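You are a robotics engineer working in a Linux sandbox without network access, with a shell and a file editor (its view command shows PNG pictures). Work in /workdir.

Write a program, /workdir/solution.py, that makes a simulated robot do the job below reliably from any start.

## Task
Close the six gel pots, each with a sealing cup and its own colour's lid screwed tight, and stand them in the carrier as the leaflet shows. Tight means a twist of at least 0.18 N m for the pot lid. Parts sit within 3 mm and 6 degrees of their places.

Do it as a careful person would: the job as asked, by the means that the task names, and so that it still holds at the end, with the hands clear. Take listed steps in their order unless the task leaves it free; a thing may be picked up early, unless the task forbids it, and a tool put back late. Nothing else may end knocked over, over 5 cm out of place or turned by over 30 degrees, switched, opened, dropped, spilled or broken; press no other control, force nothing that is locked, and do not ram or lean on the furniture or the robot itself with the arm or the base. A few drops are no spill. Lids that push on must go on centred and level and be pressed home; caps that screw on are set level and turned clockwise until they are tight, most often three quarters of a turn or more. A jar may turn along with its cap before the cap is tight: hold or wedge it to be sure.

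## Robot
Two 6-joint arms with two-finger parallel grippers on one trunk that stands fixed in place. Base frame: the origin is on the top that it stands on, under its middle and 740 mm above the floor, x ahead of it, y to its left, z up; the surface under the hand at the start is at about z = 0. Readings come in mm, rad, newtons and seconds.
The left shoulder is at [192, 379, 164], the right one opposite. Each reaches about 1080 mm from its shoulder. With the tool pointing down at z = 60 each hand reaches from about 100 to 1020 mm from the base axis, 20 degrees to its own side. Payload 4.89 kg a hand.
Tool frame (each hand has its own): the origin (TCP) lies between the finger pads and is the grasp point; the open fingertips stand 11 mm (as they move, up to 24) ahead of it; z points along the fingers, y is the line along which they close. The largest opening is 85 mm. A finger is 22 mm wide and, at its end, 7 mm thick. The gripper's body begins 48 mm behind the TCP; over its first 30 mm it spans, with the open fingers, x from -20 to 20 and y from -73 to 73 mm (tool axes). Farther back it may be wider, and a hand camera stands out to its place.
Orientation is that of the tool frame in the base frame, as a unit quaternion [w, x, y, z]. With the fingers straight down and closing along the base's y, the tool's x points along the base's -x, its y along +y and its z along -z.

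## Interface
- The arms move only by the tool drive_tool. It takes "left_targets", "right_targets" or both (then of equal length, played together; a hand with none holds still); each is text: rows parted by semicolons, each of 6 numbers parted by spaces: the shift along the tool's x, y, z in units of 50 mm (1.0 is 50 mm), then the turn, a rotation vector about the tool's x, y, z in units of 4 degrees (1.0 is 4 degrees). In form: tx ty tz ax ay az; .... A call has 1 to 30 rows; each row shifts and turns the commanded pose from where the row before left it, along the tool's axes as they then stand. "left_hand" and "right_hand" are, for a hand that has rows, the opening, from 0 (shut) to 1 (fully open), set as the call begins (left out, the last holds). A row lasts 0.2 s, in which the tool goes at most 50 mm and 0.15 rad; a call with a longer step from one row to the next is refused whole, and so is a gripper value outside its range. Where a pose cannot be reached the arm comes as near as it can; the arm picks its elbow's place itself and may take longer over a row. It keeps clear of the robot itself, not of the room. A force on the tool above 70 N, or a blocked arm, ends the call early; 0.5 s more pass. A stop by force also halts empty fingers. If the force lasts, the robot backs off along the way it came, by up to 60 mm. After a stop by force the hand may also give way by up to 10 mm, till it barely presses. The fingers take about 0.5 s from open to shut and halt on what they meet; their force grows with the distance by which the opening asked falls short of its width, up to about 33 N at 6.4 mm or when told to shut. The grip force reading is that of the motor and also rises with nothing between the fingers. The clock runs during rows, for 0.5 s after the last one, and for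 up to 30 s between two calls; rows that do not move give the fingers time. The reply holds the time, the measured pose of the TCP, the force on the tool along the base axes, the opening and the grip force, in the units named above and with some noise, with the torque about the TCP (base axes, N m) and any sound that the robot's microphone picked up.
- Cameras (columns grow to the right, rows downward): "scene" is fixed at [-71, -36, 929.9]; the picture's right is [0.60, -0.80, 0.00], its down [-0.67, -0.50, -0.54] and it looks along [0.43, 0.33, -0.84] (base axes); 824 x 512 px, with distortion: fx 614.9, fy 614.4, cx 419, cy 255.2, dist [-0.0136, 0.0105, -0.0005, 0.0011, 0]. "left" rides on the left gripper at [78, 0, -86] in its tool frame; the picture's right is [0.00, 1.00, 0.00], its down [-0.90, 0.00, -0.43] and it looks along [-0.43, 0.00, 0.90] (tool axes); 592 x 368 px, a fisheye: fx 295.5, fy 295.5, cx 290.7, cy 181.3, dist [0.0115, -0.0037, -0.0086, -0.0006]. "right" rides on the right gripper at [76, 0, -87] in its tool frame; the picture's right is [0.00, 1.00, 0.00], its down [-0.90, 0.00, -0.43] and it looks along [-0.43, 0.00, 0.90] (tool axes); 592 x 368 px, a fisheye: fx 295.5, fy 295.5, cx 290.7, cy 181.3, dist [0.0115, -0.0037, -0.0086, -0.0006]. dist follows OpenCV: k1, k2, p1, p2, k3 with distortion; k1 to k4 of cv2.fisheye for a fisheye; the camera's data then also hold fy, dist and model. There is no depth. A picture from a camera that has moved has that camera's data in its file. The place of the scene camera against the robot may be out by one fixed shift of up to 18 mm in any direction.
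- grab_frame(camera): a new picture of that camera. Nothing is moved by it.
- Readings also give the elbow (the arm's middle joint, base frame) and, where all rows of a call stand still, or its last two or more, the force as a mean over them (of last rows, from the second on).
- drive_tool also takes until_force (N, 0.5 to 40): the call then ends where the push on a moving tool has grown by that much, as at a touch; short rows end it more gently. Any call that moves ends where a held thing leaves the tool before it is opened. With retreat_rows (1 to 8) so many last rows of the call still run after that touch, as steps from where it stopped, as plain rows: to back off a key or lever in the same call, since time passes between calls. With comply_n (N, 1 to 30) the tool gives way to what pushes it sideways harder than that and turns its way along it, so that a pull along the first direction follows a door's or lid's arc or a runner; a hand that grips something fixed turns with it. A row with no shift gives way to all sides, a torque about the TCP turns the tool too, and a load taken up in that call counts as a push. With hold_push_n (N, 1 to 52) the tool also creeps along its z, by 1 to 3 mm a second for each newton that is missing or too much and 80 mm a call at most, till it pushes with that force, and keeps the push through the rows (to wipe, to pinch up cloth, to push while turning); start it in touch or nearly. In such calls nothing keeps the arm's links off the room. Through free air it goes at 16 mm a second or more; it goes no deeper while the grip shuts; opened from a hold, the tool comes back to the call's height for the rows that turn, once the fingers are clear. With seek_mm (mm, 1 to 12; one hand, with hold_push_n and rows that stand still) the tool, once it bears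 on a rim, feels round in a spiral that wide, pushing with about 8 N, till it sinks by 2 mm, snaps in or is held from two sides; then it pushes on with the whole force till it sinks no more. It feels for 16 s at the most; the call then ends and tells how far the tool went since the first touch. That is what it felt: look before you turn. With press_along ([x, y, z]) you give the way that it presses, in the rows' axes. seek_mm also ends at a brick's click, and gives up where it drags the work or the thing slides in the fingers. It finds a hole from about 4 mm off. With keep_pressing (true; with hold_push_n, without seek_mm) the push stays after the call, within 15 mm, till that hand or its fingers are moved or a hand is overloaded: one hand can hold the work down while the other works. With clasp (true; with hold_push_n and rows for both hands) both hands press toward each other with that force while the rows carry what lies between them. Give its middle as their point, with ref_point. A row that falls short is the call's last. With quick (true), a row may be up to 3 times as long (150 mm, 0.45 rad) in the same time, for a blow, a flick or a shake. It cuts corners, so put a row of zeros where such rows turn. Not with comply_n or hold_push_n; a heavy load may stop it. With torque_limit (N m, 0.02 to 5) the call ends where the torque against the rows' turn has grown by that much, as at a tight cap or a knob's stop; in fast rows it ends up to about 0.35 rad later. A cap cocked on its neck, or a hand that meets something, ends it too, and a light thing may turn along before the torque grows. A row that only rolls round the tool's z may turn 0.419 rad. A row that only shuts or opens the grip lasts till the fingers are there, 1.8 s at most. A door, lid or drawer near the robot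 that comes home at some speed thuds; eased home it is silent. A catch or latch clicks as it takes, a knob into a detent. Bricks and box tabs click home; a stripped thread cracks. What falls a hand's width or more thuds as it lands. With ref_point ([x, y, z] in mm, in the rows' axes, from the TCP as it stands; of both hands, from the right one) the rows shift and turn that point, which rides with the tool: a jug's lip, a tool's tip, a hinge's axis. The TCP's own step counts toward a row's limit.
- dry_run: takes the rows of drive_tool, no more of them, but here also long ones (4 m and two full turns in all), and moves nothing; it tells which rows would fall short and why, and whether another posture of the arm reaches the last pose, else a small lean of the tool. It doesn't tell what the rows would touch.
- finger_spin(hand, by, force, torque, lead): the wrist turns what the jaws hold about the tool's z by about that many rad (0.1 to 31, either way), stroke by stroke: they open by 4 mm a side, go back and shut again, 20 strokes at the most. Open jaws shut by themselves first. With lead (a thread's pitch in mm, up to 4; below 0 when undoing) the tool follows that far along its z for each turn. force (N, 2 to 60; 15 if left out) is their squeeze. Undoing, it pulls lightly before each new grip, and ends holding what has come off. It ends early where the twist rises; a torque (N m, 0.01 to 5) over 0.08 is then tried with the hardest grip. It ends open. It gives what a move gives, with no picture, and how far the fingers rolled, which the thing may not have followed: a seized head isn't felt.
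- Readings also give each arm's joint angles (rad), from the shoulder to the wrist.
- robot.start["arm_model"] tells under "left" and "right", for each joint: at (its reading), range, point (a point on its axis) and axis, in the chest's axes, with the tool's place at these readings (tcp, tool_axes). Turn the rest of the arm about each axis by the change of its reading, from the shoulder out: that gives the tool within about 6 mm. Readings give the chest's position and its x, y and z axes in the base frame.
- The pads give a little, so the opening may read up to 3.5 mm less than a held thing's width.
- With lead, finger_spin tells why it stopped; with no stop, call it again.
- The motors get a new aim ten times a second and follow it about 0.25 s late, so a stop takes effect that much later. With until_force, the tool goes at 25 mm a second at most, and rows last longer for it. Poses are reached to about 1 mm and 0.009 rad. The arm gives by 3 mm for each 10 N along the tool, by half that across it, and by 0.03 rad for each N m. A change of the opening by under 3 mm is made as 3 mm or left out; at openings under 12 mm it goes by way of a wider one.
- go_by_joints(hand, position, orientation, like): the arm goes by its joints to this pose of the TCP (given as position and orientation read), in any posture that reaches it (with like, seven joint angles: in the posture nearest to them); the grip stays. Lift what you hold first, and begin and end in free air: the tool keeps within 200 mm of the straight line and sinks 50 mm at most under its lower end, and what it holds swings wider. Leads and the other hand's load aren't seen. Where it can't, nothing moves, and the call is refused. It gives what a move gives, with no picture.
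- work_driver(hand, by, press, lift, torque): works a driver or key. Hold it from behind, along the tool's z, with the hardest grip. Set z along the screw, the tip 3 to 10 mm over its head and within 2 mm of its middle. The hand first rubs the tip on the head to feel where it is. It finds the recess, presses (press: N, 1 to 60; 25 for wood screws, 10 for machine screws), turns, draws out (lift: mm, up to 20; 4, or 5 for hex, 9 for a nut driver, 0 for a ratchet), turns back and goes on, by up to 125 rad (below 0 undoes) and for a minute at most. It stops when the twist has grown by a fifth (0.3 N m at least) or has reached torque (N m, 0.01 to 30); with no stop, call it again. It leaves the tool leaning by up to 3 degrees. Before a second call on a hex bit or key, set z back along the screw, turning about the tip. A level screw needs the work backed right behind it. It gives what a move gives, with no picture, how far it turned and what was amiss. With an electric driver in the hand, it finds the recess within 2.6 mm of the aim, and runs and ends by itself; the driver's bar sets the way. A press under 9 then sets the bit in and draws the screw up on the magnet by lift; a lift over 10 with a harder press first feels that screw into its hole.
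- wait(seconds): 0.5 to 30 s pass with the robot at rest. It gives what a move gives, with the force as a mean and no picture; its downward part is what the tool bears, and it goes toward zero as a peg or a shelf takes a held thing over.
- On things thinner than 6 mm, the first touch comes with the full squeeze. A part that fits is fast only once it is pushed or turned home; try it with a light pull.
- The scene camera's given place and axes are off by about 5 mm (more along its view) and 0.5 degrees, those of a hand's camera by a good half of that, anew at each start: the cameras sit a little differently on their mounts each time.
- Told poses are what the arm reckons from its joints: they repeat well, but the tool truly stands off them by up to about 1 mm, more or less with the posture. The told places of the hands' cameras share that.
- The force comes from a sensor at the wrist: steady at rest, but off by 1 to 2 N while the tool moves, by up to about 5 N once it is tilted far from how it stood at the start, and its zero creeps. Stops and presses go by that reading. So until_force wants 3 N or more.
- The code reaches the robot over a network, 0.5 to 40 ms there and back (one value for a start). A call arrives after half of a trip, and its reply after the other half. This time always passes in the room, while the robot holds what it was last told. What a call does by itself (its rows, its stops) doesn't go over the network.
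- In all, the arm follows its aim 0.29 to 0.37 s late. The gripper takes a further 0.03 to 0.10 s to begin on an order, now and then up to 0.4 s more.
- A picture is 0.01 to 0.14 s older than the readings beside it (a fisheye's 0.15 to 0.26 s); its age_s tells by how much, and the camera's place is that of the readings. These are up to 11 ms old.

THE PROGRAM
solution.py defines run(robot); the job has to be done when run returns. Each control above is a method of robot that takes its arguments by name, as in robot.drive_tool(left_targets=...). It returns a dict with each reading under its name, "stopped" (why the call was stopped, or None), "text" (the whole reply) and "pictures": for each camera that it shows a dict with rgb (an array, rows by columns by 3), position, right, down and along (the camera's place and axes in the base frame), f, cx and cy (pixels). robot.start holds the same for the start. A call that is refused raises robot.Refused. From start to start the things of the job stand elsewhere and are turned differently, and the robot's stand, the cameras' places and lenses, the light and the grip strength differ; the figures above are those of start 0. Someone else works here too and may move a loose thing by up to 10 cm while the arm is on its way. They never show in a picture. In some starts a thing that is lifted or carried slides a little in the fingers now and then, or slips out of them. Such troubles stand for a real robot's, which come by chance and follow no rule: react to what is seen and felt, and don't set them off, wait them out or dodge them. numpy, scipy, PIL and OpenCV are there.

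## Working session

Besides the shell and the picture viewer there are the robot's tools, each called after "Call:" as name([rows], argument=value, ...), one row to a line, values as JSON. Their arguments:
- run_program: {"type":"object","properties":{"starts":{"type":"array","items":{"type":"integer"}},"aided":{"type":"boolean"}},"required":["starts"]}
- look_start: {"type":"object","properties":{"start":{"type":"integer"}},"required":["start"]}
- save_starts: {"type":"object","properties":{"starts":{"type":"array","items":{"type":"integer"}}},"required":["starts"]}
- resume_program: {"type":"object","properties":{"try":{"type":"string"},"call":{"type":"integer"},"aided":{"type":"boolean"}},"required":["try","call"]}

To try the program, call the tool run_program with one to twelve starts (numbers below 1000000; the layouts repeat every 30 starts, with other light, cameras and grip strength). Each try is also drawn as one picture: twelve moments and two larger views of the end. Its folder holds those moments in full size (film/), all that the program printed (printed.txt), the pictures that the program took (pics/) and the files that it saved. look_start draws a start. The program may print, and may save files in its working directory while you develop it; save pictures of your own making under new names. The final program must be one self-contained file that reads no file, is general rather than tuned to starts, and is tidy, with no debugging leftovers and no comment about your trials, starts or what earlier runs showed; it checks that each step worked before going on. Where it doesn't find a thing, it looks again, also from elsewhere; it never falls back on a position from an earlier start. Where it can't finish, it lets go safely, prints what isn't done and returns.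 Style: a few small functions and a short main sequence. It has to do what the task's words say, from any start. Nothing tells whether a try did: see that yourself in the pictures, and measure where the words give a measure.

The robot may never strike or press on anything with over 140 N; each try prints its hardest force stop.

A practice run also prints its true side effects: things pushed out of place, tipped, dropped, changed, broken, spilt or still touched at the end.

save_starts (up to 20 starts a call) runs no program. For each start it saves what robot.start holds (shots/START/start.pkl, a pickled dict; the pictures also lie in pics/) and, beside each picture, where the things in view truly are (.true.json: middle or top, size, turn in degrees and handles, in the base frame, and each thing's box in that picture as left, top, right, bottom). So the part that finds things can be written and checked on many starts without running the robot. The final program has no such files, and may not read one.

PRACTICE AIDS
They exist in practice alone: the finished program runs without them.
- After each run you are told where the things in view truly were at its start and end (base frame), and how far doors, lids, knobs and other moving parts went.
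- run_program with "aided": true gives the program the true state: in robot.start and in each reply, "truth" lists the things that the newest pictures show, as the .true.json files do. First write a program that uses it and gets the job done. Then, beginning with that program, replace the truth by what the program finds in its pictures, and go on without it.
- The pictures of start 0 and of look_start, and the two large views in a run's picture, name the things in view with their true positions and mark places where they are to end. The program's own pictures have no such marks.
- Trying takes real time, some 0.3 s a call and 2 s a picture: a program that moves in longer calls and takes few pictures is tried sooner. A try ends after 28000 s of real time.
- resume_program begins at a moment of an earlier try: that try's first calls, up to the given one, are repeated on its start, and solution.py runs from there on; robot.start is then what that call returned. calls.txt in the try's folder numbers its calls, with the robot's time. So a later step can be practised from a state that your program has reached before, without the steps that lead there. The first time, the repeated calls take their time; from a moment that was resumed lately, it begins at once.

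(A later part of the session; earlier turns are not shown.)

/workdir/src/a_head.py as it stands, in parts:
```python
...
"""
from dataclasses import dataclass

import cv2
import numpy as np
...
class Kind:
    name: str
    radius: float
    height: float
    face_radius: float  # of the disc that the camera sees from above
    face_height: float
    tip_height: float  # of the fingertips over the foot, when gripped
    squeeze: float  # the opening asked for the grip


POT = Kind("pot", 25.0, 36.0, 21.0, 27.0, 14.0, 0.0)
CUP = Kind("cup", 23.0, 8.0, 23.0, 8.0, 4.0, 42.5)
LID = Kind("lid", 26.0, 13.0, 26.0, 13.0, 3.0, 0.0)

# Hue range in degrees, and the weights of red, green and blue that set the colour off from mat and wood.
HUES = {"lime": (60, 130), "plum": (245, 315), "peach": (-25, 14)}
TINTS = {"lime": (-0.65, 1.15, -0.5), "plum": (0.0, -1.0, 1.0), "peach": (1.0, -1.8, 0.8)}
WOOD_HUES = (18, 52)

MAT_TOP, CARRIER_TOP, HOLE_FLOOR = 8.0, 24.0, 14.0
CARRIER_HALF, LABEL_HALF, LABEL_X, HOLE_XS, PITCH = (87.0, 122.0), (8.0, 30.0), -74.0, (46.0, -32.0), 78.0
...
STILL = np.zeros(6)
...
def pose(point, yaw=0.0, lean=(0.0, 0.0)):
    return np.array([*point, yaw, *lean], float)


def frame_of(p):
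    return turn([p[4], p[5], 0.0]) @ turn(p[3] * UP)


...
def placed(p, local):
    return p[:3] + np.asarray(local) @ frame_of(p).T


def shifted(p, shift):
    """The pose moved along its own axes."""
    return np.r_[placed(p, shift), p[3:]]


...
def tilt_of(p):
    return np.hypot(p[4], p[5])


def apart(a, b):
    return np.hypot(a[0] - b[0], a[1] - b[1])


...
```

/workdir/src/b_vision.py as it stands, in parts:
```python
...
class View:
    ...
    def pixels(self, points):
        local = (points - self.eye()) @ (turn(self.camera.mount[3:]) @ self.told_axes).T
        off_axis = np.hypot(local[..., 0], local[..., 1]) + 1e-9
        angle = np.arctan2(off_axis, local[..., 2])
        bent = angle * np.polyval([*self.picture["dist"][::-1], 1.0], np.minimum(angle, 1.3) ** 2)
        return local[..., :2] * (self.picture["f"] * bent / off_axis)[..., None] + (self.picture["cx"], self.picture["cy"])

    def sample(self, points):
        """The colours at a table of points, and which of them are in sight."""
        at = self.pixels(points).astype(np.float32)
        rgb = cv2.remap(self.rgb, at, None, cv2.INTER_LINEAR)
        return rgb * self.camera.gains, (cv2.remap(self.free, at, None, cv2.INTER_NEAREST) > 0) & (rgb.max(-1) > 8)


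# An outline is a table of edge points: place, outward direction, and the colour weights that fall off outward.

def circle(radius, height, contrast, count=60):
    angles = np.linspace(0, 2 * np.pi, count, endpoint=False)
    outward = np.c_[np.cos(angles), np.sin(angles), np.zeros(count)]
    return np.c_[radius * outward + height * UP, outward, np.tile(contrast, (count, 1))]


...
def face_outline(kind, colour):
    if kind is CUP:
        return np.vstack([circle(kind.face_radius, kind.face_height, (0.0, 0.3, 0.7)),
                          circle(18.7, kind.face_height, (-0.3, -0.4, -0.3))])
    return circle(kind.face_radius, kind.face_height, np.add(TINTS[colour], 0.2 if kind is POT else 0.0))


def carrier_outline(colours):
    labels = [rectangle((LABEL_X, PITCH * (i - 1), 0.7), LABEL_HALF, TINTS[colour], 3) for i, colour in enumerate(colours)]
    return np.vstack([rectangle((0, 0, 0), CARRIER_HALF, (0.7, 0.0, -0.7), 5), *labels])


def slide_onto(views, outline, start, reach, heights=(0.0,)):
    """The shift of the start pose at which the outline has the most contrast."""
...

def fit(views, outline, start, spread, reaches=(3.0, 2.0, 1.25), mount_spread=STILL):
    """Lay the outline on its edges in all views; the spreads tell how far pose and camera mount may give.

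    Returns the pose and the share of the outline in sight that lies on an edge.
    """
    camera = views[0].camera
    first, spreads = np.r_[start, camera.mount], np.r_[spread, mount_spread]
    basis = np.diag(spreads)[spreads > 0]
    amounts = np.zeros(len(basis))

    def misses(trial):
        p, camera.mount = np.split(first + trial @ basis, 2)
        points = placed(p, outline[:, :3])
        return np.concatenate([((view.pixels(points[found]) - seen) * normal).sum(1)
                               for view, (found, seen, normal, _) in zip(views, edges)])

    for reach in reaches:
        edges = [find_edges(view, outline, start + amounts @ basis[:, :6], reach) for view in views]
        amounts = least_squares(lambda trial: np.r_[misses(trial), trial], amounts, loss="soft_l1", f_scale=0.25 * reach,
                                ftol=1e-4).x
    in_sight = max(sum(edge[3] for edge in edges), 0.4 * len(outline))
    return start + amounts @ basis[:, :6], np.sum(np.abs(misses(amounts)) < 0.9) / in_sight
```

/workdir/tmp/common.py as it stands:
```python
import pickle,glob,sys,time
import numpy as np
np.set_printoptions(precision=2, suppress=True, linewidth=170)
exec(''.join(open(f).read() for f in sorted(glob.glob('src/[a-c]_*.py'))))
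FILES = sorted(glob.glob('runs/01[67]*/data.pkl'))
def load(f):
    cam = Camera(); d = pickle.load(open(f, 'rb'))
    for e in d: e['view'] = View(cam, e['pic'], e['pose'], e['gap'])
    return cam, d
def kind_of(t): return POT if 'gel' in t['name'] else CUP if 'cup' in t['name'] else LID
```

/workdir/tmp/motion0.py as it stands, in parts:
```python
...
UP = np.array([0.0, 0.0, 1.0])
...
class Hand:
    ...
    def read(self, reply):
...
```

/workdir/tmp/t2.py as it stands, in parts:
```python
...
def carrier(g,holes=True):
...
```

```bash
cd /workdir; cat >> tmp/common.py <<'E'
import dataclasses
def calib(f):
    cam,d=load(f); vs=[e['view'] for e in d if e['tag']=='calib']
    p=np.array([369.5,200 if 'start10' in f else 300,24,0,0,0.])
    v=[e['view'] for e in d if e['tag']=='survey'][3]
    g=np.median(v.sample(placed(p,np.array([[(x,y,-16) for x in np.arange(-150,-100,5.)] for y in np.arange(-90,90,5.)])))[0].reshape(-1,3),0)
    cam.gains=(g.mean()/g).astype(np.float32)
    p,s=fit(vs,carrier_outline(['plum','lime','peach']),p,[20,20,0,.2,0,0],(8,5,3,2,1.25),[4,4,6,.01,.01,.01])
    return cam,d,p
def overlay(view,p,outline,size=116,zoom=2.25):
    c=view.pixels(placed(p,outline[:,:3])); m=c.mean(0)
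    im=cv2.getRectSubPix(view.picture['rgb'],(size,size),(float(m[0]),float(m[1])))
    im=cv2.resize(im,None,fx=zoom,fy=zoom,interpolation=cv2.INTER_CUBIC)[...,::-1].copy()
    for u in (c-m+size/2)*zoom-.5: cv2.circle(im,(int(round(u[0])),int(round(u[1]))),0,(255,0,0),2)
    return im
def sheet(ims,cols,name='tmp/a.png'):
    ims=list(ims)
    while len(ims)%cols: ims.append(np.zeros_like(ims[0]))
    cv2.imwrite(name,np.vstack([np.hstack(ims[i:i+cols]) for i in range(0,len(ims),cols)]))
E
cat > tmp/t3.py <<'E'
exec(open('tmp/common.py').read())
ims=[]
for f in FILES[1:9]:
    cam,d,p=calib(f); off=p[:3]-[369.5,300,24]
    cl=[e for e in d if e['tag'][0]=='close']
    for i in range(0,9,3):
        t=cl[i]['tag'][1]; k=kind_of(t)
        if k is not POT: continue
        col=t['name'].split()[0]; views=[e['view'] for e in cl[i:i+3]]
        st=pose(np.array(t['centre'])-UP*18); out=[]
        for r in (18.5,19,19.5):
            o=face_outline(dataclasses.replace(POT,face_radius=r,face_height=33),col); o[:,6:]+=.2
            q=slide_onto(views,o,st,8,(-4,0,4)); q,s=fit(views,o,q,[10,10,10,0,.3,.3],(3,3,2,1.25)); out.append('r%.1f %s %2.0f s%.2f'%(r,placed(q,UP*18)-t['centre']-off,np.degrees(tilt_of(q)),s))
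            if r==19.5 and len(ims)<30: ims+=[overlay(v,q,o) for v in views]
        print('    ',col,t['tilt'],' | '.join(out))
sheet(ims,6)
E
python tmp/t3.py
```

```text
     lime 11 r18.5 [-1.67  0.01  2.8 ]  9 s0.37 | r19.0 [-1.8  -0.24  1.71] 11 s0.39 | r19.5 [-1.81 -0.45  0.8 ] 12 s0.43
     plum 13 r18.5 [-4.22 -0.82  5.8 ] 15 s0.44 | r19.0 [-3.79 -1.11  4.4 ] 17 s0.53 | r19.5 [-2.94 -1.25  2.29] 18 s0.59
     peach 0 r18.5 [-2.86  0.13  3.62]  2 s0.47 | r19.0 [-2.45  0.09  2.16]  3 s0.58 | r19.5 [-2.17 -0.03  0.98]  5 s0.65
     plum 0 r18.5 [-3.83 -0.34  4.56]  2 s0.51 | r19.0 [-3.58 -0.41  3.25]  4 s0.64 | r19.5 [-3.32 -0.37  2.09]  6 s0.68
     lime 12 r18.5 [-2.16 -2.47 -0.54]  9 s0.36 | r19.0 [-2.22 -2.02 -1.47]  7 s0.40 | r19.5 [-2.53 -1.59 -1.89]  4 s0.39
     lime 0 r18.5 [-2.33  0.05  2.9 ]  0 s0.36 | r19.0 [-2.01 -0.03  1.37]  2 s0.49 | r19.5 [-1.55 -0.06 -0.25]  4 s0.62
     peach 13 r18.5 [-2.   -2.51 -1.06]  7 s0.34 | r19.0 [-2.58 -1.72 -0.69]  5 s0.36 | r19.5 [-3.02 -1.06 -0.68]  4 s0.32
     lime 0 r18.5 [-2.99  0.12  3.43]  2 s0.55 | r19.0 [-2.67  0.15  2.04]  4 s0.64 | r19.5 [-2.42  0.08  0.81]  6 s0.68
     plum 14 r18.5 [-3.24 -1.6   0.56]  7 s0.36 | r19.0 [-3.4  -1.29 -0.  ]  6 s0.36 | r19.5 [-3.55 -1.   -0.33]  2 s0.34
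     lime 0 r18.5 [-2.9  -0.98  4.48]  1 s0.48 | r19.0 [-2.66 -0.91  3.09]  3 s0.54 | r19.5 [-2.5  -0.9   1.84]  6 s0.64
     plum 0 r18.5 [-3.79 -0.87  4.41]  3 s0.48 | r19.0 [-3.41 -0.9   2.79]  4 s0.57 | r19.5 [-2.97 -0.95  1.19]  6 s0.64
     plum 0 r18.5 [-2.74  0.08  4.01]  2 s0.48 | r19.0 [-2.48  0.06  2.66]  4 s0.60 | r19.5 [-2.11  0.1   1.3 ]  6 s0.66
     lime 0 r18.5 [-2.96  0.34  3.32]  2 s0.51 | r19.0 [-2.66  0.4   1.88]  4 s0.60 | r19.5 [-2.33  0.42  0.49]  6 s0.72
     peach 0 r18.5 [-3.25  0.2   4.63]  2 s0.47 | r19.0 [-2.92  0.18  3.22]  4 s0.57 | r19.5 [-2.59  0.25  1.9 ]  5 s0.61
     lime 0 r18.5 [-3.84 -0.87  5.27]  2 s0.50 | r19.0 [-3.65 -0.8   4.04]  5 s0.51 | r19.5 [-3.25 -0.78  2.68]  6 s0.59
     plum 0 r18.5 [-2.36  0.02  2.75]  1 s0.47 | r19.0 [-2.28  0.08  1.56]  3 s0.53 | r19.5 [-2.21  0.03  0.55]  5 s0.62
     plum 13 r18.5 [-5.37 -1.19  6.25] 16 s0.58 | r19.0 [-4.38 -1.3   3.98] 17 s0.66 | r19.5 [-2.4  -1.29  0.24] 16 s0.76
     lime 0 r18.5 [-5.   -0.08  5.92]  4 s0.53 | r19.0 [-4.35 -0.08  4.34]  6 s0.64 | r19.5 [-3.86 -0.16  3.01]  8 s0.69
     peach 0 r18.5 [-3.84  0.38  4.31]  2 s0.52 | r19.0 [-2.95  0.14  2.45]  3 s0.57 | r19.5 [-2.48  0.3   0.95]  5 s0.64
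```

View /workdir/tmp/a.png

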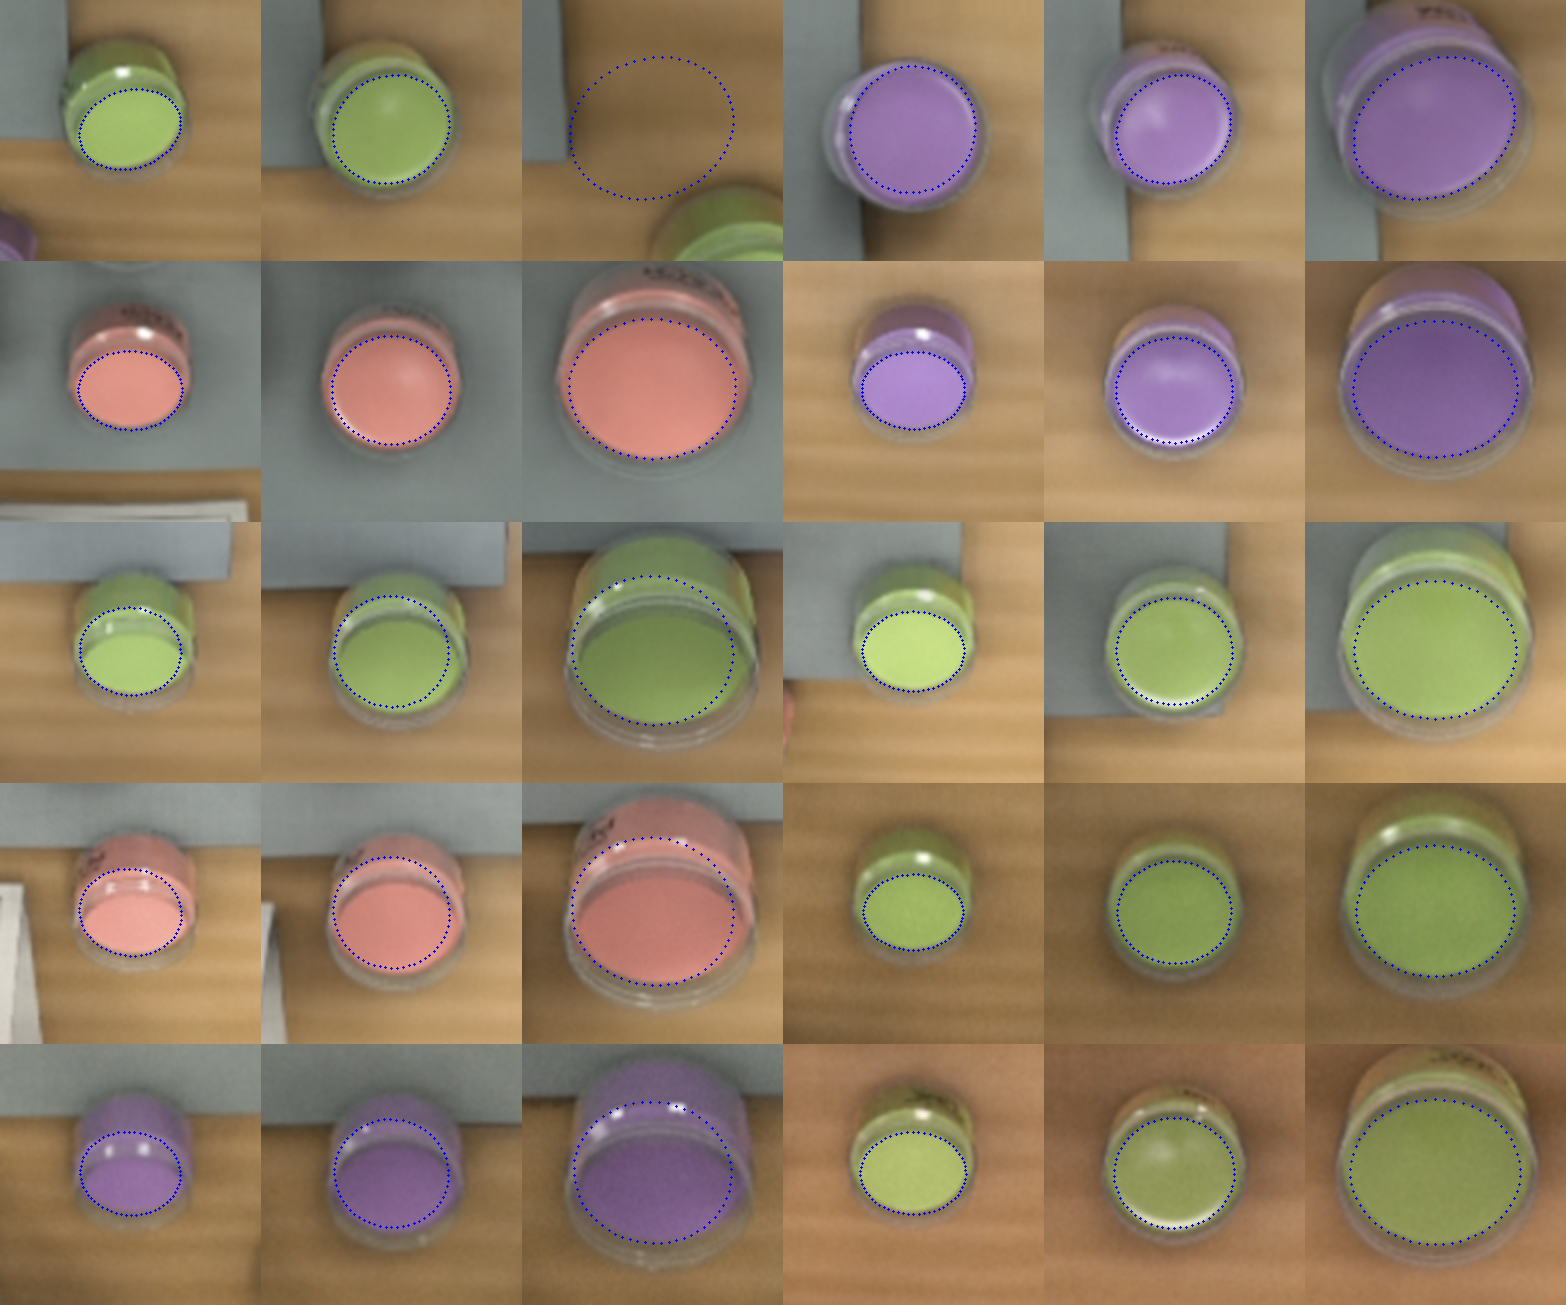

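```bash
cd /workdir; python - <<'E'
s=open('src/b_vision.py').read()
a=s.index('# An outline is'); b=s.index('def fit(')
s=s[:a]+'''# An outline is a table of edge points. Its columns: the place, the outward direction, the colour weights that
# fall off outward, and the radius and height of a circle through which the line of sight has to pass.

def circle(radius, height, contrast, window=(np.inf, 0.0)):
    angles = np.linspace(0, 2 * np.pi, 60, endpoint=False)
    outward = np.c_[np.cos(angles), np.sin(angles), 0 * angles]
    return np.c_[radius * outward + height * UP, outward, np.tile([*contrast, *window], (len(angles), 1))]


def rectangle(centre, half, contrast, step):
    rows = []
    for outward in np.array([(1, 0, 0), (0, 1, 0), (-1, 0, 0), (0, -1, 0)]):
        along = np.cross(UP, outward)
        depth, width = np.abs(outward[:2]) @ half, np.abs(along[:2]) @ half - 3
        for offset in np.linspace(-width, width, int(2 * width / step) + 1):
            rows.append([*(centre + depth * outward + offset * along), *outward, *contrast, np.inf, 0.0])
    return np.array(rows)


def part_outline(kind, colour):
    if kind is CUP:
        return np.vstack([circle(CUP.radius, CUP.height, (0.0, 0.3, 0.7)), circle(CUP_RECESS, CUP.height, (-0.3, -0.4, -0.3))])
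    if kind is LID:
        return circle(LID.radius, LID.height, TINTS[colour])
    gleam = np.add(TINTS[colour], 0.4)
    return np.vstack([circle(*POT_MOUTH, gleam, POT_GEL), circle(*POT_GEL, gleam, POT_MOUTH)])


def carrier_outline(colours):
    labels = [rectangle((LABEL_X, PITCH * (i - 1), 0.7), LABEL_HALF, TINTS[colour], 3) for i, colour in enumerate(colours)]
    return np.vstack([rectangle((0, 0, 0), CARRIER_HALF, (0.7, 0.0, -0.7), 5), *labels])


def in_window(view, outline, p):
    eye = (view.eye() - p[:3]) @ frame_of(p)
    crossing = eye + (outline[:, :3] - eye) * ((outline[:, 10] - eye[2]) / (outline[:, 2] - eye[2]))[:, None]
    return np.hypot(crossing[:, 0], crossing[:, 1]) < outline[:, 9]


def slide_onto(views, outline, start, reach, heights=(0.0,)):
    """The shift of the start pose at which the outline has the most contrast."""
    steps = np.linspace(-reach, reach, 2 * int(reach / 1.5) + 1)
    shifts = np.array([(x, y, z) for x in steps for y in steps for z in heights])
    points, outward = placed(start, outline[:, :3]) + shifts[:, None], outline[:, 3:6] @ frame_of(start).T
    score = np.zeros(len(shifts))
    for view in views:
        (inner, free_in), (outer, free_out) = view.sample(points - 1.3 * outward), view.sample(points + 1.3 * outward)
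        fall = ((inner - outer) * outline[:, 6:9]).sum(2) / (inner.mean(2) + outer.mean(2) + 10)
        score += (np.clip(fall, -0.05, 0.15) * (free_in & free_out & in_window(view, outline, start))).sum(1)
    return np.r_[start[:3] + shifts[score.argmax()], start[3:]]


def find_edges(view, outline, p, reach):
    """Search across the outline: which points have an edge, its pixel and normal, and how many are in sight."""
    points, outward = placed(p, outline[:, :3]), outline[:, 3:6] @ frame_of(p).T
    steps = np.arange(-reach - 0.5, reach + 0.6, 0.25)
    rgb, free = view.sample(points[:, None] + outward[:, None] * steps[:, None])
    in_sight = free.all(1) & in_window(view, outline, p)
    fall = -4 * gaussian_filter1d((rgb * outline[:, None, 6:9]).sum(2), 1.2, axis=1, order=1, mode="nearest")
    peaks = (fall[:, 1:-1] > fall[:, :-2]) & (fall[:, 1:-1] >= fall[:, 2:])
    best = 1 + np.argmax(peaks * fall[:, 1:-1] * (1 - 0.5 * (steps[1:-1] / steps[-1]) ** 2), axis=1)
    before, peak, after = (fall[np.arange(len(best)), best + i] for i in (-1, 0, 1))
    found = in_sight & (peak > before) & (peak >= after) & (peak > 0.025 * rgb.mean((1, 2)))
    offset = steps[best] + 0.125 * (before - after) / np.minimum(before - 2 * peak + after, -1e-6)
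    edge = (points + outward * offset[:, None])[found]
    seen = view.pixels(edge)
    along = view.pixels(edge + np.cross(frame_of(p)[:, 2], outward[found])) - seen
    return found, seen, along[:, ::-1] * (1, -1) / np.linalg.norm(along, axis=1, keepdims=True), in_sight.sum()


'''+s[b:]
s=s.replace("0.4 * len(outline))","30)")
open('src/b_vision.py','w').write(s)
s=open('src/a_head.py').read()
s=s.replace('''    face_radius: float  # of the disc that the camera sees from above
    face_height: float
''','').replace('25.0, 36.0, 21.0, 27.0,','25.0, 36.0,').replace('23.0, 8.0, 23.0, 8.0,','23.0, 8.0,').replace('26.0, 13.0, 26.0, 13.0, 3.0, 0.0)\n','26.0, 13.0, 3.0, 0.0)\nPOT_MOUTH, POT_GEL, CUP_RECESS = (20.5, 36.0), (21.0, 29.0), 18.7  # radius and height; radius\n')
open('src/a_head.py','w').write(s)
E
cat > tmp/t3.py <<'E'
exec(open('tmp/common.py').read())
# joint fit of the circles' sizes on level parts
def sets(kind):
    out=[]
    for cam,d,p in D:
        cl=[e for e in d if e['tag'][0]=='close']
        for i in range(0,len(cl),3):
            t=cl[i]['tag'][1]
            if kind_of(t) is kind and t['tilt']==0: out.append(([e['view'] for e in cl[i:i+3]],pose(np.r_[t['centre'][:2],t['foot_top_z'][0]]),t))
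    return out
D=[calib(f) for f in FILES]
def colour_at(views,p):
    rgb=views[0].sample(placed(p,np.array([[(12,0,13),(-12,0,13),(0,12,13),(0,-12,13)]])))[0][0].mean(0)
    return max(TINTS,key=lambda c: rgb@TINTS[c]/np.linalg.norm(TINTS[c]))
for kind,g in ((POT,[20.5,36,21,29]),(CUP,[23,8,18.7,8]),(LID,[26,13])):
    S=sets(kind); g=np.array(g,float)
    def ol(g,col):
        if kind is POT: c=np.add(TINTS[col],.4); return np.vstack([circle(*g[:2],c,g[2:]),circle(*g[2:],c,g[:2])])
        if kind is CUP: return np.vstack([circle(*g[:2],(0,.3,.7)),circle(*g[2:],(-.3,-.4,-.3))])
        return circle(*g,TINTS[col])
    res_all=[]
    for views,p,t in S:
        col=t['name'].split()[0] if kind is POT else colour_at(views,p)
        q=slide_onto(views,ol(g,col),p,6); h=g.copy()
        for reach in (3,2,1.25,1.25):
            E=[find_edges(v,ol(h,col),q,reach) for v in views]
            def res(x):
                P=placed(np.r_[x[:2],q[2:]],ol(x[2:],col)[:,:3])
                return np.concatenate([((v.pixels(P[o[0]])-o[1])*o[2]).sum(1) for v,o in zip(views,E)]+[(x[2:]-g)*.2])
            r=least_squares(res,np.r_[q[:2],h],loss='soft_l1',f_scale=.3); q[:2]=r.x[:2]; h=r.x[2:]
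        res_all.append(np.r_[q[:2]-p[:2],h,np.sum(abs(r.fun)<.9)/sum(o[3] for o in E)])
    R=np.array(res_all); print(kind.name,len(R),'median',np.median(R,0),'sd',1.5*np.median(abs(R-np.median(R,0)),0))
E
python tmp/t3.py
```

```text
pot 23 median [ 0.12  0.19 20.93 36.17 22.66 23.78  0.83] sd [1.04 0.66 0.62 1.26 1.05 1.71 0.06]
cup 24 median [ 0.58  0.34 22.91  8.56 18.93  8.54  1.01] sd [0.95 0.47 0.07 0.7  0.09 0.76 0.01]
lid 15 median [-0.37  0.39 26.17 12.53  0.94] sd [1.47 0.47 0.12 0.97 0.02]
```

```bash
cd /workdir; sed -i 's/(POT,\[20.5,36,21,29\]),(CUP,\[23,8,18.7,8\]),(LID,\[26,13\]))/(POT,[21,36,22.7,24]),(POT,[21,36,22,26]),(POT,[21,36,23.5,22]))/' tmp/t3.py; python tmp/t3.py
cat > src/c_find.py <<'E'
@dataclass
class Part:
    kind: Kind
    colour: str
    pose: np.ndarray

    def __str__(self):
        return f"{self.colour} {self.kind.name}"


@dataclass
class Carrier:
    pose: np.ndarray
    colours: list  # of the labels, along the carrier's y

    def hole(self, row, colour):
        return placed(self.pose, (HOLE_XS[row], PITCH * (self.colours.index(colour) - 1), HOLE_FLOOR - CARRIER_TOP))

    def distance(self, points):
        """From its outline, seen from above; below zero inside."""
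        beyond = np.abs((points - self.pose[:3]) @ frame_of(self.pose))[..., :2] - CARRIER_HALF
        return np.linalg.norm(np.maximum(beyond, 0), axis=-1) + np.minimum(beyond.max(-1), 0)


class Plan:
    """The views laid together on the work top: maps of where each colour is, and of how pale it is."""

    CELL = 2.0

    def __init__(self, views, height):
        self.points = np.stack(np.meshgrid(np.arange(*WORK_X, self.CELL), np.arange(*WORK_Y, self.CELL), height, indexing="ij"), -1)[:, :, 0]
        total, sums = 1e-9, 0.0
        for view in views:
            rgb, free = view.sample(self.points)
            hue, saturation, _ = cv2.split(cv2.cvtColor(rgb, cv2.COLOR_RGB2HSV))
            layers = [((hue - low) % 360 < high - low) & (saturation > 0.2) for low, high in (*HUES.values(), WOOD_HUES)]
            weight = free * (100 / np.linalg.norm(self.points - view.eye(), axis=2)) ** 6
            total, sums = total + weight, sums + weight * np.array([*layers, np.log(rgb.min(2) + 10), *np.moveaxis(rgb, 2, 0)])
        self.seen = total > 1e-5
        self.maps = dict(zip([*HUES, "wood", "white", "red", "green", "blue"], (sums / total).astype(np.float32)))

    def grey(self):
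        """The colour of the mat, as the greater part of what is dull in the picture."""
        rgb = np.stack([self.maps[name][self.seen] for name in ("red", "green", "blue")], 1)
        return np.median(rgb[rgb.min(1) > 0.72 * rgb.max(1)], axis=0)

    def mean_round(self, name, inner, outer):
        cells = np.arange(-20, 21) * self.CELL
        radius = np.hypot(cells[:, None], cells)
        ring = ((radius >= inner) & (radius < outer)).astype(np.float32)
        seen = self.seen.astype(np.float32)
        return cv2.filter2D(self.maps[name] * seen, -1, ring) / (cv2.filter2D(seen, -1, ring) + 0.05 * ring.sum())

    def discs(self, name, least):
        score = (self.mean_round(name, 0, 21) - self.mean_round(name, 29, 35)) * self.seen
        return self.points[(score == maximum_filter(score, 15)) & (score > least)]

    def labels(self, colour):
        mask = cv2.morphologyEx((self.maps[colour] > 0.4).astype(np.uint8), cv2.MORPH_CLOSE, np.ones((3, 3)))
        for contour in cv2.findContours(mask, cv2.RETR_EXTERNAL, cv2.CHAIN_APPROX_SIMPLE)[0]:
            (column, row), size, _ = cv2.minAreaRect(contour)
            if np.all(np.abs(np.sort(size) * self.CELL - np.multiply(LABEL_HALF, 2)) < 12):
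                yield colour, self.points[round(row), round(column)]


def find_carrier(views):
    """The carrier, from its row of three coloured labels and its outline; None if it isn't seen."""
    plan = Plan(views, CARRIER_TOP)
    labels = [label for colour in HUES for label in plan.labels(colour)]
    best, best_share = None, 0.5
    for first, middle, last in permutations(labels, 3):
        span = last[1] - first[1]
        colours = [first[0], middle[0], last[0]]
        if len(set(colours)) == 3 and abs(np.hypot(*span[:2]) - 2 * PITCH) < 15 and apart(first[1] + span / 2, middle[1]) < 10:
            start = shifted(pose(middle[1], np.arctan2(-span[0], span[1])), (-LABEL_X, 0, 0))
            p, share = fit(views, carrier_outline(colours), start, (20, 20, 0, 0.2, 0, 0), (8, 5, 3, 2), slack=2.5)
            if share > best_share:
                best, best_share = Carrier(p, colours), share
    return best


def measure(views, kind, colour, near, reach=9.0):
    """The pose of a part that stands near this place, and how well its outline fits there."""
    outline = part_outline(kind, colour)
    start = slide_onto(views, outline, near, reach, (-4.0, 0.0, 4.0))
    return fit(views, outline, start, (10, 10, 4, 0, 0.15, 0.15), (4, 3, 2, 1.25))


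def find_parts(views, carrier):
    """All loose parts in sight that aren't in the carrier."""
    plan = Plan(views, 18.0)
    guesses = [(kind, colour, point) for colour in HUES for point in plan.discs(colour, 0.3) for kind in (POT, LID)]
    guesses += [(CUP, "white", point) for point in plan.discs("white", 0.12)]
    fits = []
    for kind, colour, point in guesses:
        nearest = sorted((view for view in views if view.sees(point)), key=lambda view: np.linalg.norm(view.eye() - point))
        if nearest and carrier.distance(point) > 0:
            p, share = measure(nearest[:3], kind, colour, pose((*point[:2], MAT_TOP / 2)))
            fits.append((share, Part(kind, colour, p)))
    parts = []
    for share, part in sorted(fits, key=lambda entry: -entry[0]):
        part.share = share
        if share > 0.3 and -6 < part.pose[2] < MAT_TOP + 8 and all(apart(part.pose, other.pose) > 35 for other in parts):
            parts.append(part)
    return parts


E
python - <<'E'
s=open('/workdir/src/b_vision.py').read()
s=s.replace("mount_spread=STILL):","mount_spread=STILL, slack=0.9):").replace("< 0.9) / in_sight","< slack) / in_sight")
s=s.replace('''

# An outline is''','''
    def sees(self, point):
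        return self.sample(point + 15 * np.array([[(1, 0, 0), (-1, 0, 0), (0, 1, 0), (0, -1, 0)]]))[1].all()


# An outline is''',1)
open('/workdir/src/b_vision.py','w').write(s)
s=open('/workdir/src/a_head.py').read()
s=s.replace("(20.5, 36.0), (21.0, 29.0), 18.7","(21.0, 36.0), (22.7, 24.0), 19.0").replace("from dataclasses import dataclass\n","from dataclasses import dataclass\nfrom itertools import permutations\n")
s=s.replace("MAT_TOP, CARRIER_TOP","WORK_X, WORK_Y = (100.0, 720.0), (-340.0, 900.0)\nMAT_TOP, CARRIER_TOP",1)
open('/workdir/src/a_head.py','w').write(s)
E
cat > tmp/t4.py <<'E'
exec(open('tmp/common.py').read())
for f in FILES:
    cam,d=load(f); sv=[e['view'] for e in d if e['tag']=='survey']
    t0=time.time(); g=Plan(sv,8.).grey(); cam.gains=(g.mean()/g).astype(np.float32)
    c=find_carrier(sv); t1=time.time()
    vs=[e['view'] for e in d if e['tag']=='calib']
    p,s=fit(vs,carrier_outline(c.colours),c.pose,[20,20,0,.2,0,0],(8,5,3,2,1.25),[4,4,6,.01,.01,.01]); c.pose=p
    t2=time.time(); parts=find_parts(sv,c); t3=time.time()
    print(f[5:16],g.round(),c.pose[:4],c.colours,round(s,2),'times %.1f %.1f %.1f'%(t1-t0,t2-t1,t3-t2),len(parts),[sum(q.kind is k for q in parts) for k in (POT,CUP,LID)])
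    T={}
    for e in d[:6]:
        for t in e['truth']: T[tuple(t['centre'])]=t
    line=[]
    for q in parts:
        cen=placed(q.pose,UP*q.kind.height/2); t=min(T.values(),key=lambda t:apart(t['centre'],cen)); e=cen-t['centre']
        ok=kind_of(t) is q.kind and np.linalg.norm(e)<5 and (q.kind is not POT or q.colour in t['name'])
        if not ok or q.share<.6 or abs(np.degrees(tilt_of(q.pose))-t['tilt'])>7: print('     ',q,cen.round(),'s%.2f'%q.share,'tilt %.0f'%np.degrees(tilt_of(q.pose)),(t['name'],e.round(1),t['tilt']) if np.linalg.norm(e)<30 else '')
E
python tmp/t4.py
```

```text
pot 23 median [ 0.07  0.24 21.13 35.95 22.76 23.75  0.85] sd [1.32 0.64 0.57 1.12 0.97 1.56 0.04]
pot 23 median [ 0.21  0.26 20.99 36.21 22.73 23.89  0.85] sd [1.06 0.63 0.44 1.16 0.99 1.52 0.06]
pot 23 median [ 0.2   0.07 20.95 35.61 22.76 23.37  0.84] sd [1.04 0.85 0.49 1.13 1.04 1.74 0.06]
016_start10 [146. 145. 144.] [368.59 200.32  24.    -0.  ] ['plum', 'lime', 'peach'] 0.89 times 0.9 0.2 9.0 34 [12, 12, 10]
      plum lid [373.  19.  14.] s1.00 tilt 1 
      plum lid [525. -78.   7.] s1.00 tilt 5 
      peach lid [ 191. -200.   11.] s1.00 tilt 2 ('pot lid', array([-1.9,  2.7,  4.4]), 0)
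      peach lid [530. 472.  13.] s0.88 tilt 13 ('peach gel pot', array([ -1.1,  -1.1, -11. ]), 16)
      lime pot [585.  64.  23.] s0.64 tilt 4 
      plum pot [584.  23.  23.] s0.58 tilt 5 
      peach pot [ 237. -299.   16.] s0.52 tilt 28 
      peach pot [615. 374.  28.] s0.52 tilt 7 
      peach lid [ 288. -317.    4.] s0.43 tilt 19 
      plum lid [635.  49.  13.] s0.41 tilt 11 
      plum pot [719. 383.  24.] s0.38 tilt 2 
      white cup [683. 190.   8.] s0.35 tilt 4 
      peach lid [ 227. -342.    9.] s0.35 tilt 35 
      white cup [637. 167.   4.] s0.35 tilt 6 
      white cup [598. 144.  13.] s0.34 tilt 1 
      lime pot [720. 334.  25.] s0.34 tilt 1 
      peach pot [743. 267.  13.] s0.33 tilt 11 
      white cup [561. 395.   8.] s0.31 tilt 2 
      white cup [626. 259.  11.] s0.31 tilt 2 
      white cup [696.  54.  14.] s0.31 tilt 1 
016_start21 [121. 125. 119.] [367.35 300.01  24.    -0.  ] ['plum', 'lime', 'peach'] 1.0 times 0.8 0.2 8.4 29 [8, 8, 13]
      plum lid [480. -38.  15.] s1.00 tilt 1 
      plum lid [373. 119.  14.] s0.99 tilt 1 
      plum lid [364. 676.  10.] s0.84 tilt 21 ('plum gel pot', array([ -0.7,   1.3, -12.8]), 13)
      peach pot [584. 236.  22.] s0.64 tilt 3 
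      white cup [237. -67.   3.] s0.63 tilt 8 ('sealing cup', array([-2.2, -2. , -7.6]), 21)
      peach lid [ 314. -299.   19.] s0.56 tilt 15 
      plum pot [612. 445.  25.] s0.53 tilt 1 
      peach lid [ 211. -345.   14.] s0.47 tilt 29 
      lime lid [661. 175.  17.] s0.45 tilt 1 
      peach lid [651. 220.  14.] s0.43 tilt 15 
      peach lid [ 286. -215.    6.] s0.41 tilt 11 
      white cup [ 685. -318.   11.] s0.38 tilt 3 
      peach lid [ 235. -242.   18.] s0.37 tilt 17 
      peach pot [727. 443.  21.] s0.36 tilt 5 
      white cup [567. 134.   6.] s0.35 tilt 10 
016_start5/ [132. 135. 134.] [368.46 298.95  24.    -0.01] ['plum', 'lime', 'peach'] 0.99 times 0.9 0.2 8.7 30 [7, 12, 11]
      plum lid [375. 118.  13.] s1.00 tilt 2 
      plum lid [469. -73.   8.] s1.00 tilt 12 
      peach lid [528.  24.  10.] s0.98 tilt 3 ('pot lid', array([-3.3, -3.6, -2.2]), 13)
      peach lid [346. -67.   9.] s0.91 tilt 7 ('pot lid', array([-0.8, -2.1, -4.2]), 16)
      peach lid [ 316. -301.   18.] s0.48 tilt 16 
      peach lid [ 212. -347.   14.] s0.45 tilt 32 
      white cup [ 676. -312.   11.] s0.45 tilt 1 
      lime lid [630. 440.   2.] s0.43 tilt 2 
      lime pot [734. 439.  18.] s0.43 tilt 5 
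      peach lid [ 287. -216.    6.] s0.40 tilt 12 
      white cup [640. 369.   3.] s0.38 tilt 6 
      white cup [562. 487.   5.] s0.36 tilt 7 
      peach lid [ 231. -245.    6.] s0.35 tilt 25 
      white cup [657. 212.   1.] s0.34 tilt 5 
      white cup [564. 102.   9.] s0.33 tilt 1 
      white cup [561. 248.  13.] s0.33 tilt 4 
016_start9/ [136. 137. 133.] [367.47 300.33  24.    -0.  ] ['plum', 'lime', 'peach'] 1.0 times 1.0 0.1 11.8 33 [9, 11, 13]
      plum lid [531.   5.   6.] s1.00 tilt 6 
      plum lid [373. 120.  13.] s0.98 tilt 2 
      peach lid [536. 558.  12.] s0.97 tilt 14 ('peach gel pot', array([ -0.9,  -0.2, -11. ]), 13)
      peach pot [575. 207.  21.] s0.64 tilt 6 
      peach lid [ 316. -299.   17.] s0.54 tilt 12 
      lime pot [575. 155.  21.] s0.51 tilt 2 
      peach lid [ 212. -346.   14.] s0.45 tilt 25 
      lime lid [623. 448.   2.] s0.41 tilt 3 
      lime pot [688. 441.  17.] s0.40 tilt 2 
      peach lid [ 287. -213.    5.] s0.40 tilt 9 
      white cup [ 680. -300.    8.] s0.38 tilt 4 
      peach lid [ 229. -241.    7.] s0.37 tilt 32 
      white cup [625. 375.   9.] s0.33 tilt 4 
      white cup [554. 108.   7.] s0.33 tilt 4 
      lime lid [649. 143.  16.] s0.31 tilt 4 
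      white cup [552. 255.  13.] s0.31 tilt 5 
      peach pot [676. 401.  28.] s0.31 tilt 3 
      white cup [618. 489.   3.] s0.31 tilt 7 
017_start14 [119. 120. 112.] [369.4 300.9  24.   -0. ] ['plum', 'lime', 'peach'] 1.0 times 0.9 0.2 9.1 26 [7, 7, 12]
      plum lid [526.  31.   9.] s1.00 tilt 3 
      plum lid [533. 583.  13.] s0.99 tilt 11 ('plum gel pot', array([ -0.5,  -0.2, -10. ]), 14)
      peach lid [456. -68.   8.] s0.99 tilt 12 ('pot lid', array([ 0.3, -0.4, -5.1]), 14)
      plum lid [367. 132.  14.] s0.98 tilt 1 
      peach pot [575. 207.  22.] s0.67 tilt 5 
      peach lid [ 317. -296.   18.] s0.57 tilt 11 
      lime pot [574. 156.  23.] s0.50 tilt 3 
      peach lid [ 213. -347.   14.] s0.45 tilt 22 
      peach lid [ 289. -217.    3.] s0.41 tilt 18 
      lime lid [623. 446.   4.] s0.38 tilt 4 
      peach lid [ 237. -243.    8.] s0.31 tilt 12 
      white cup [652. 105.  14.] s0.30 tilt 2 
017_start16 [133. 126. 123.] [369.9  300.22  24.    -0.01] ['plum', 'lime', 'peach'] 1.0 times 0.9 0.1 9.5 32 [10, 11, 11]
      plum lid [487. -34.  14.] s1.00 tilt 1 
      plum lid [376. 120.  13.] s0.94 tilt 1 
      peach lid [377. 549.  17.] s0.84 tilt 11 ('peach gel pot', array([ 1.6, -0.9, -9. ]), 0)
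      peach lid [ 317. -298.   18.] s0.57 tilt 14 
      peach pot [575. 157.  21.] s0.57 tilt 6 
      peach pot [624. 443.  16.] s0.54 tilt 12 
      peach pot [ 211. -342.   26.] s0.47 tilt 6 
      lime lid [628. 404.   1.] s0.41 tilt 5 
      peach lid [ 289. -216.    4.] s0.41 tilt 14 
      peach pot [644. 158.  20.] s0.40 tilt 4 
      white cup [626. 330.  11.] s0.37 tilt 11 
      lime pot [693. 391.  18.] s0.36 tilt 5 
      peach lid [ 237. -246.   10.] s0.36 tilt 16 
      white cup [655. 202.   1.] s0.35 tilt 12 
      white cup [ 664. -318.    4.] s0.35 tilt 5 
      white cup [563. 456.   4.] s0.35 tilt 6 
      white cup [557.  75.   4.] s0.34 tilt 1 
017_start23 [129. 133. 130.] [369.88 301.45  24.     0.  ] ['plum', 'lime', 'peach'] 1.0 times 0.9 0.3 8.8 32 [11, 11, 10]
      plum lid [376. 121.  14.] s1.00 tilt 1 
      plum lid [507. -65.   6.] s1.00 tilt 10 ('pot lid', array([ 2. ,  0.9, -5.9]), 12)
      peach pot [577. 209.  22.] s0.60 tilt 4 
      lime pot [572. 159.  25.] s0.59 tilt 4 
      peach lid [ 318. -295.   19.] s0.54 tilt 9 
      peach lid [ 215. -346.   15.] s0.45 tilt 33 
      lime lid [626. 450.   2.] s0.44 tilt 1 
      lime pot [681. 466.  27.] s0.42 tilt 5 
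      peach pot [ 290. -204.   14.] s0.38 tilt 22 
      peach pot [681. 415.  27.] s0.37 tilt 4 
      peach lid [ 239. -244.   12.] s0.35 tilt 15 
      white cup [629. 375.   7.] s0.35 tilt 3 
      white cup [557. 110.   8.] s0.34 tilt 3 
      white cup [558. 493.   7.] s0.33 tilt 7 
      white cup [657. 220.   4.] s0.32 tilt 8 
      white cup [621. 491.   4.] s0.30 tilt 14 
017_start24 [144. 139. 134.] [368.87 300.92  24.     0.  ] ['plum', 'lime', 'peach'] 1.0 times 0.7 0.4 10.0 31 [11, 10, 10]
      plum lid [374. 120.  14.] s1.00 tilt 1 
      plum lid [488. -63.   9.] s1.00 tilt 11 ('pot lid', array([ 0.4,  1.2, -4.9]), 16)
      lime pot [568. 148.  28.] s0.60 tilt 3 
      peach lid [ 319. -298.   15.] s0.53 tilt 9 
      peach pot [653. 180.  16.] s0.50 tilt 4 
      lime pot [678. 447.  27.] s0.46 tilt 2 
      peach pot [ 213. -342.   26.] s0.46 tilt 6 
      peach lid [ 290. -214.    5.] s0.42 tilt 12 
      lime lid [621. 435.   2.] s0.42 tilt 5 
      peach pot [682. 400.  23.] s0.37 tilt 8 
      white cup [558.  98.   7.] s0.36 tilt 5 
      peach lid [ 232. -239.    9.] s0.36 tilt 30 
      white cup [ 685. -304.   12.] s0.35 tilt 2 
      white cup [625. 361.  12.] s0.32 tilt 7 
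      white cup [554. 480.   7.] s0.30 tilt 8 
017_start26 [155. 153. 147.] [369.98 299.8   24.    -0.  ] ['plum', 'lime', 'peach'] 1.0 times 0.7 0.1 9.2 35 [11, 12, 12]
      plum lid [447.  41.  14.] s1.00 tilt 1 
      plum lid [376. 119.  13.] s0.99 tilt 2 
      peach lid [372. 562.  16.] s0.88 tilt 25 ('peach gel pot', array([ 2.7, -0.4, -9.7]), 0)
      plum lid [355. 678.   9.] s0.82 tilt 30 ('plum gel pot', array([  2.4,   2.2, -14.4]), 13)
      peach pot [586. 266.  21.] s0.60 tilt 4 
      lime pot [587. 225.  22.] s0.57 tilt 4 
      peach lid [ 319. -301.   17.] s0.52 tilt 16 
      peach pot [649. 403.  15.] s0.50 tilt 2 
      peach lid [ 215. -347.   14.] s0.47 tilt 29 
      peach pot [619. 525.  25.] s0.43 tilt 3 
      peach pot [ 247. -238.   16.] s0.42 tilt 9 
      white cup [562. 167.  12.] s0.41 tilt 3 
      plum pot [598. 188.  16.] s0.40 tilt 11 
      white cup [564. 547.   8.] s0.40 tilt 5 
      lime pot [631. 212.  28.] s0.40 tilt 7 
      peach lid [ 291. -220.    2.] s0.39 tilt 20 
      white cup [689. 380.   7.] s0.36 tilt 17 
      peach lid [659. 253.   2.] s0.34 tilt 14 
      white cup [700. 229.  12.] s0.33 tilt 8 
      white cup [679. 338.   4.] s0.32 tilt 11 
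      white cup [563. 312.  15.] s0.31 tilt 8 
017_start3/ [128. 124. 112.] [369.38 300.48  24.    -0.  ] ['plum', 'lime', 'peach'] 0.99 times 0.9 0.1 8.6 30 [8, 11, 11]
      plum lid [375. 120.  13.] s1.00 tilt 1 
      plum lid [471. -49.  14.] s1.00 tilt 1 
      white cup [269. 669.   2.] s0.74 tilt 5 ('sealing cup', array([ 0.5,  0.9, -8.5]), 18)
      lime pot [571. 150.  27.] s0.60 tilt 4 
      peach lid [ 317. -296.   19.] s0.56 tilt 11 
      peach lid [ 214. -346.   14.] s0.47 tilt 24 
      peach lid [ 289. -215.    3.] s0.42 tilt 8 
      lime lid [627. 438.   4.] s0.39 tilt 3 
      white cup [ 668. -318.    3.] s0.38 tilt 5 
      white cup [632. 364.  10.] s0.32 tilt 7 
      peach lid [ 236. -243.   11.] s0.32 tilt 17 
      white cup [560. 248.  12.] s0.32 tilt 4 
      peach pot [719. 390.  26.] s0.31 tilt 2 
      white cup [649. 212.   5.] s0.31 tilt 7 
      white cup [560. 100.   8.] s0.30 tilt 7 
```

```bash
cd /workdir; python - <<'E'
s=open('src/b_vision.py').read()
s=s.replace("a circle through which the line of sight has to pass.","a circle that the line of sight has to pass:\n# inside of it, or outside where the radius is below zero.")
s=s.replace("return np.hypot(crossing[:, 0], crossing[:, 1]) < outline[:, 9]","return np.hypot(crossing[:, 0], crossing[:, 1]) * np.sign(outline[:, 9]) < outline[:, 9]")
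s=s.replace("        return circle(LID.radius, LID.height, TINTS[colour])","""        return np.vstack([circle(LID.radius, LID.height, TINTS[colour], (-LID.radius, 0.0)),
                          circle(LID.radius, 0.0, TINTS[colour], (-LID.radius, LID.height))])""")
s=s.replace('''    """The shift of the start pose at which the outline has the most contrast."""''','''    """Shift the start pose to where the outline has the most contrast; returns that contrast and the pose."""''')
s=s.replace('''    points, outward = placed(start, outline[:, :3]) + shifts[:, None], outline[:, 3:6] @ frame_of(start).T
    score = np.zeros(len(shifts))
    for view in views:
''','''    score, count = np.zeros(len(shifts)), 0
    for view in views:
        rows = outline[in_window(view, outline, start)][::2]
        points, outward = placed(start, rows[:, :3]) + shifts[:, None], rows[:, 3:6] @ frame_of(start).T
''').replace("fall = ((inner - outer) * outline[:, 6:9])","fall = ((inner - outer) * rows[:, 6:9])")
s=s.replace('''        score += (np.clip(fall, -0.05, 0.15) * (free_in & free_out & in_window(view, outline, start))).sum(1)
    return np.r_''','''        score, count = score + (np.clip(fall, -0.05, 0.15) * (free_in & free_out)).sum(1), count + len(rows)
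    return score.max() / count, np.r_''').replace("int(reach / 1.5)","int(reach / 1.8)")
open('src/b_vision.py','w').write(s)
s=open('src/c_find.py').read()
a=s.index('def measure('); b=s.index('def find_parts')
s=s[:a]+'''def measure(views, kind, colour, near):
    """The pose of a part that stands about here, level or tilted, and how well its outline fits."""
    outline = part_outline(kind, colour)
    face = np.array([0.0, 0.0, kind.height])
    best, best_share = None, -1.0
    for lean in ((0, 0), (0.3, 0), (-0.3, 0), (0, 0.3), (0, -0.3)):
        start = shifted(pose(np.r_[near[:2], MAT_TOP / 2] + face, 0.0, lean), -face)
        _, start = slide_onto(views, outline, start, 9.0, (0.0,) if any(lean) else (-4.0, 4.0))
        p, share = fit(views, outline, start, (10, 10, 4, 0, 0.15, 0.15), (3, 2, 1.25))
        if share > best_share:
            best, best_share = p, share
        if share > 0.9:
            break
    return best, best_share


'''+s[b:]
open('src/c_find.py','w').write(s)
E
cat > tmp/t5.py <<'E'
exec(open('tmp/common.py').read())
rows={POT:[],CUP:[],LID:[]}; ims=[]
for f in FILES:
    cam,d,p=calib(f); cl=[e for e in d if e['tag'][0]=='close']
    for i in range(0,len(cl),3):
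        t=cl[i]['tag'][1]; k=kind_of(t); views=[e['view'] for e in cl[i:i+3]]
        if not all(any(apart(u['centre'],t['centre'])<3 for u in e['truth']) for e in cl[i:i+3]) and k is POT: continue
        rgb=views[1].sample(np.array([[(14,0,6),(-14,0,6),(0,14,6),(0,-14,6)]])+t['centre'])[0][0].mean(0)
        col=t['name'].split()[0] if k is POT else max(TINTS,key=lambda c: rgb@TINTS[c]/np.linalg.norm(TINTS[c])-(20 if c=='peach' and rgb[2]>rgb[0] else 0))
        t0=time.time(); q,s=measure(views,k,col,np.array(t['centre'])+[3,-3,0]); dt=time.time()-t0
        e=placed(q,UP*k.height/2)-t['centre']; rows[k].append([*e,np.degrees(tilt_of(q))-t['tilt'],s,dt])
        if t['tilt'] or s<.75 or np.degrees(tilt_of(q))>4: print(f[5:16],col,k.name,t['centre'][:2],'tilt',t['tilt'],'->',np.degrees(q[4:]).round(),'e',e.round(1),'s%.2f'%s)
for k,r in rows.items(): r=np.array(r); print(k.name,len(r),'mean',r.mean(0),'sd',r.std(0),'min share',r[:,4].min().round(2))
E
python tmp/t5.py
```

```text
016_start10 peach pot [531.0, 473.0] tilt 16 -> [-1. 15.] e [-0.1  0.3 -0.9] s0.93
016_start21 plum pot [365.0, 675.0] tilt 13 -> [-16.   1.] e [-2.8 -0.4  2.3] s0.76
016_start21 peach cup [239.0, -65.0] tilt 21 -> [21. -0.] e [-1.6  0.3  0. ] s0.99
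016_start5/ lime pot [540.0, 620.0] tilt 12 -> [-1. 11.] e [-1.1 -1.4  0.4] s0.94
016_start5/ peach cup [197.0, 484.0] tilt 24 -> [ -0. -24.] e [-0.1 -1.   1.3] s0.94
016_start5/ peach cup [197.0, 484.0] tilt 24 -> [ -0. -24.] e [-0.  -1.   0.7] s0.99
016_start5/ peach lid [347.0, -65.0] tilt 16 -> [16. -1.] e [ 0.  -1.1  0.4] s0.85
016_start9/ peach pot [537.0, 558.0] tilt 13 -> [-0. 12.] e [-1.6  0.   0. ] s0.92
016_start9/ peach cup [264.0, -63.0] tilt 23 -> [23. -0.] e [-1.5  0.3 -0.1] s0.98
017_start14 plum pot [534.0, 583.0] tilt 14 -> [-0. 14.] e [0.2 0.6 0.7] s0.88
017_start14 peach lid [456.0, -68.0] tilt 14 -> [13.  0.] e [0.4 0.4 0.2] s0.91
017_start16 lime pot [495.0, 723.0] tilt 0 -> [0. 1.] e [ 0.6 -0.7  0.8] s0.74
017_start23 plum lid [505.0, -66.0] tilt 12 -> [12.  5.] e [1.1 1.3 0.2] s0.98
017_start24 lime pot [465.0, 737.0] tilt 0 -> [1. 0.] e [-1.1  0.1  2.3] s0.70
017_start24 peach cup [198.0, -4.0] tilt 24 -> [ -1. -24.] e [-0.2  1.3 -0.4] s1.00
017_start24 plum lid [488.0, -64.0] tilt 16 -> [16.  1.] e [-0.1  1.3 -0.7] s0.96
017_start26 plum pot [353.0, 676.0] tilt 13 -> [-15.  -0.] e [ 1.1 -0.9 -0.7] s0.73
017_start26 peach lid [529.0, -43.0] tilt 12 -> [ 3. 12.] e [ 1.  -0.6  0.3] s0.92
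017_start3/ lime pot [391.0, 727.0] tilt 0 -> [ -0. -15.] e [-0.6 -0.3  0.2] s0.69
017_start3/ peach cup [269.0, 668.0] tilt 18 -> [-18.  -0.] e [ 0.4 -0.1 -0.4] s1.00
pot 28 mean [-0.04  0.08  0.17  1.14  0.83  0.15] sd [1.07 0.76 1.01 2.81 0.07 0.02] min share 0.69
cup 30 mean [0.07 0.32 0.36 0.74 0.98 0.05] sd [1.02 0.67 0.55 0.65 0.03 0.04] min share 0.85
lid 20 mean [ 0.01  0.32 -0.3   1.01  0.91  0.08] sd [1.04 0.72 0.39 0.95 0.04 0.06] min share 0.84
```

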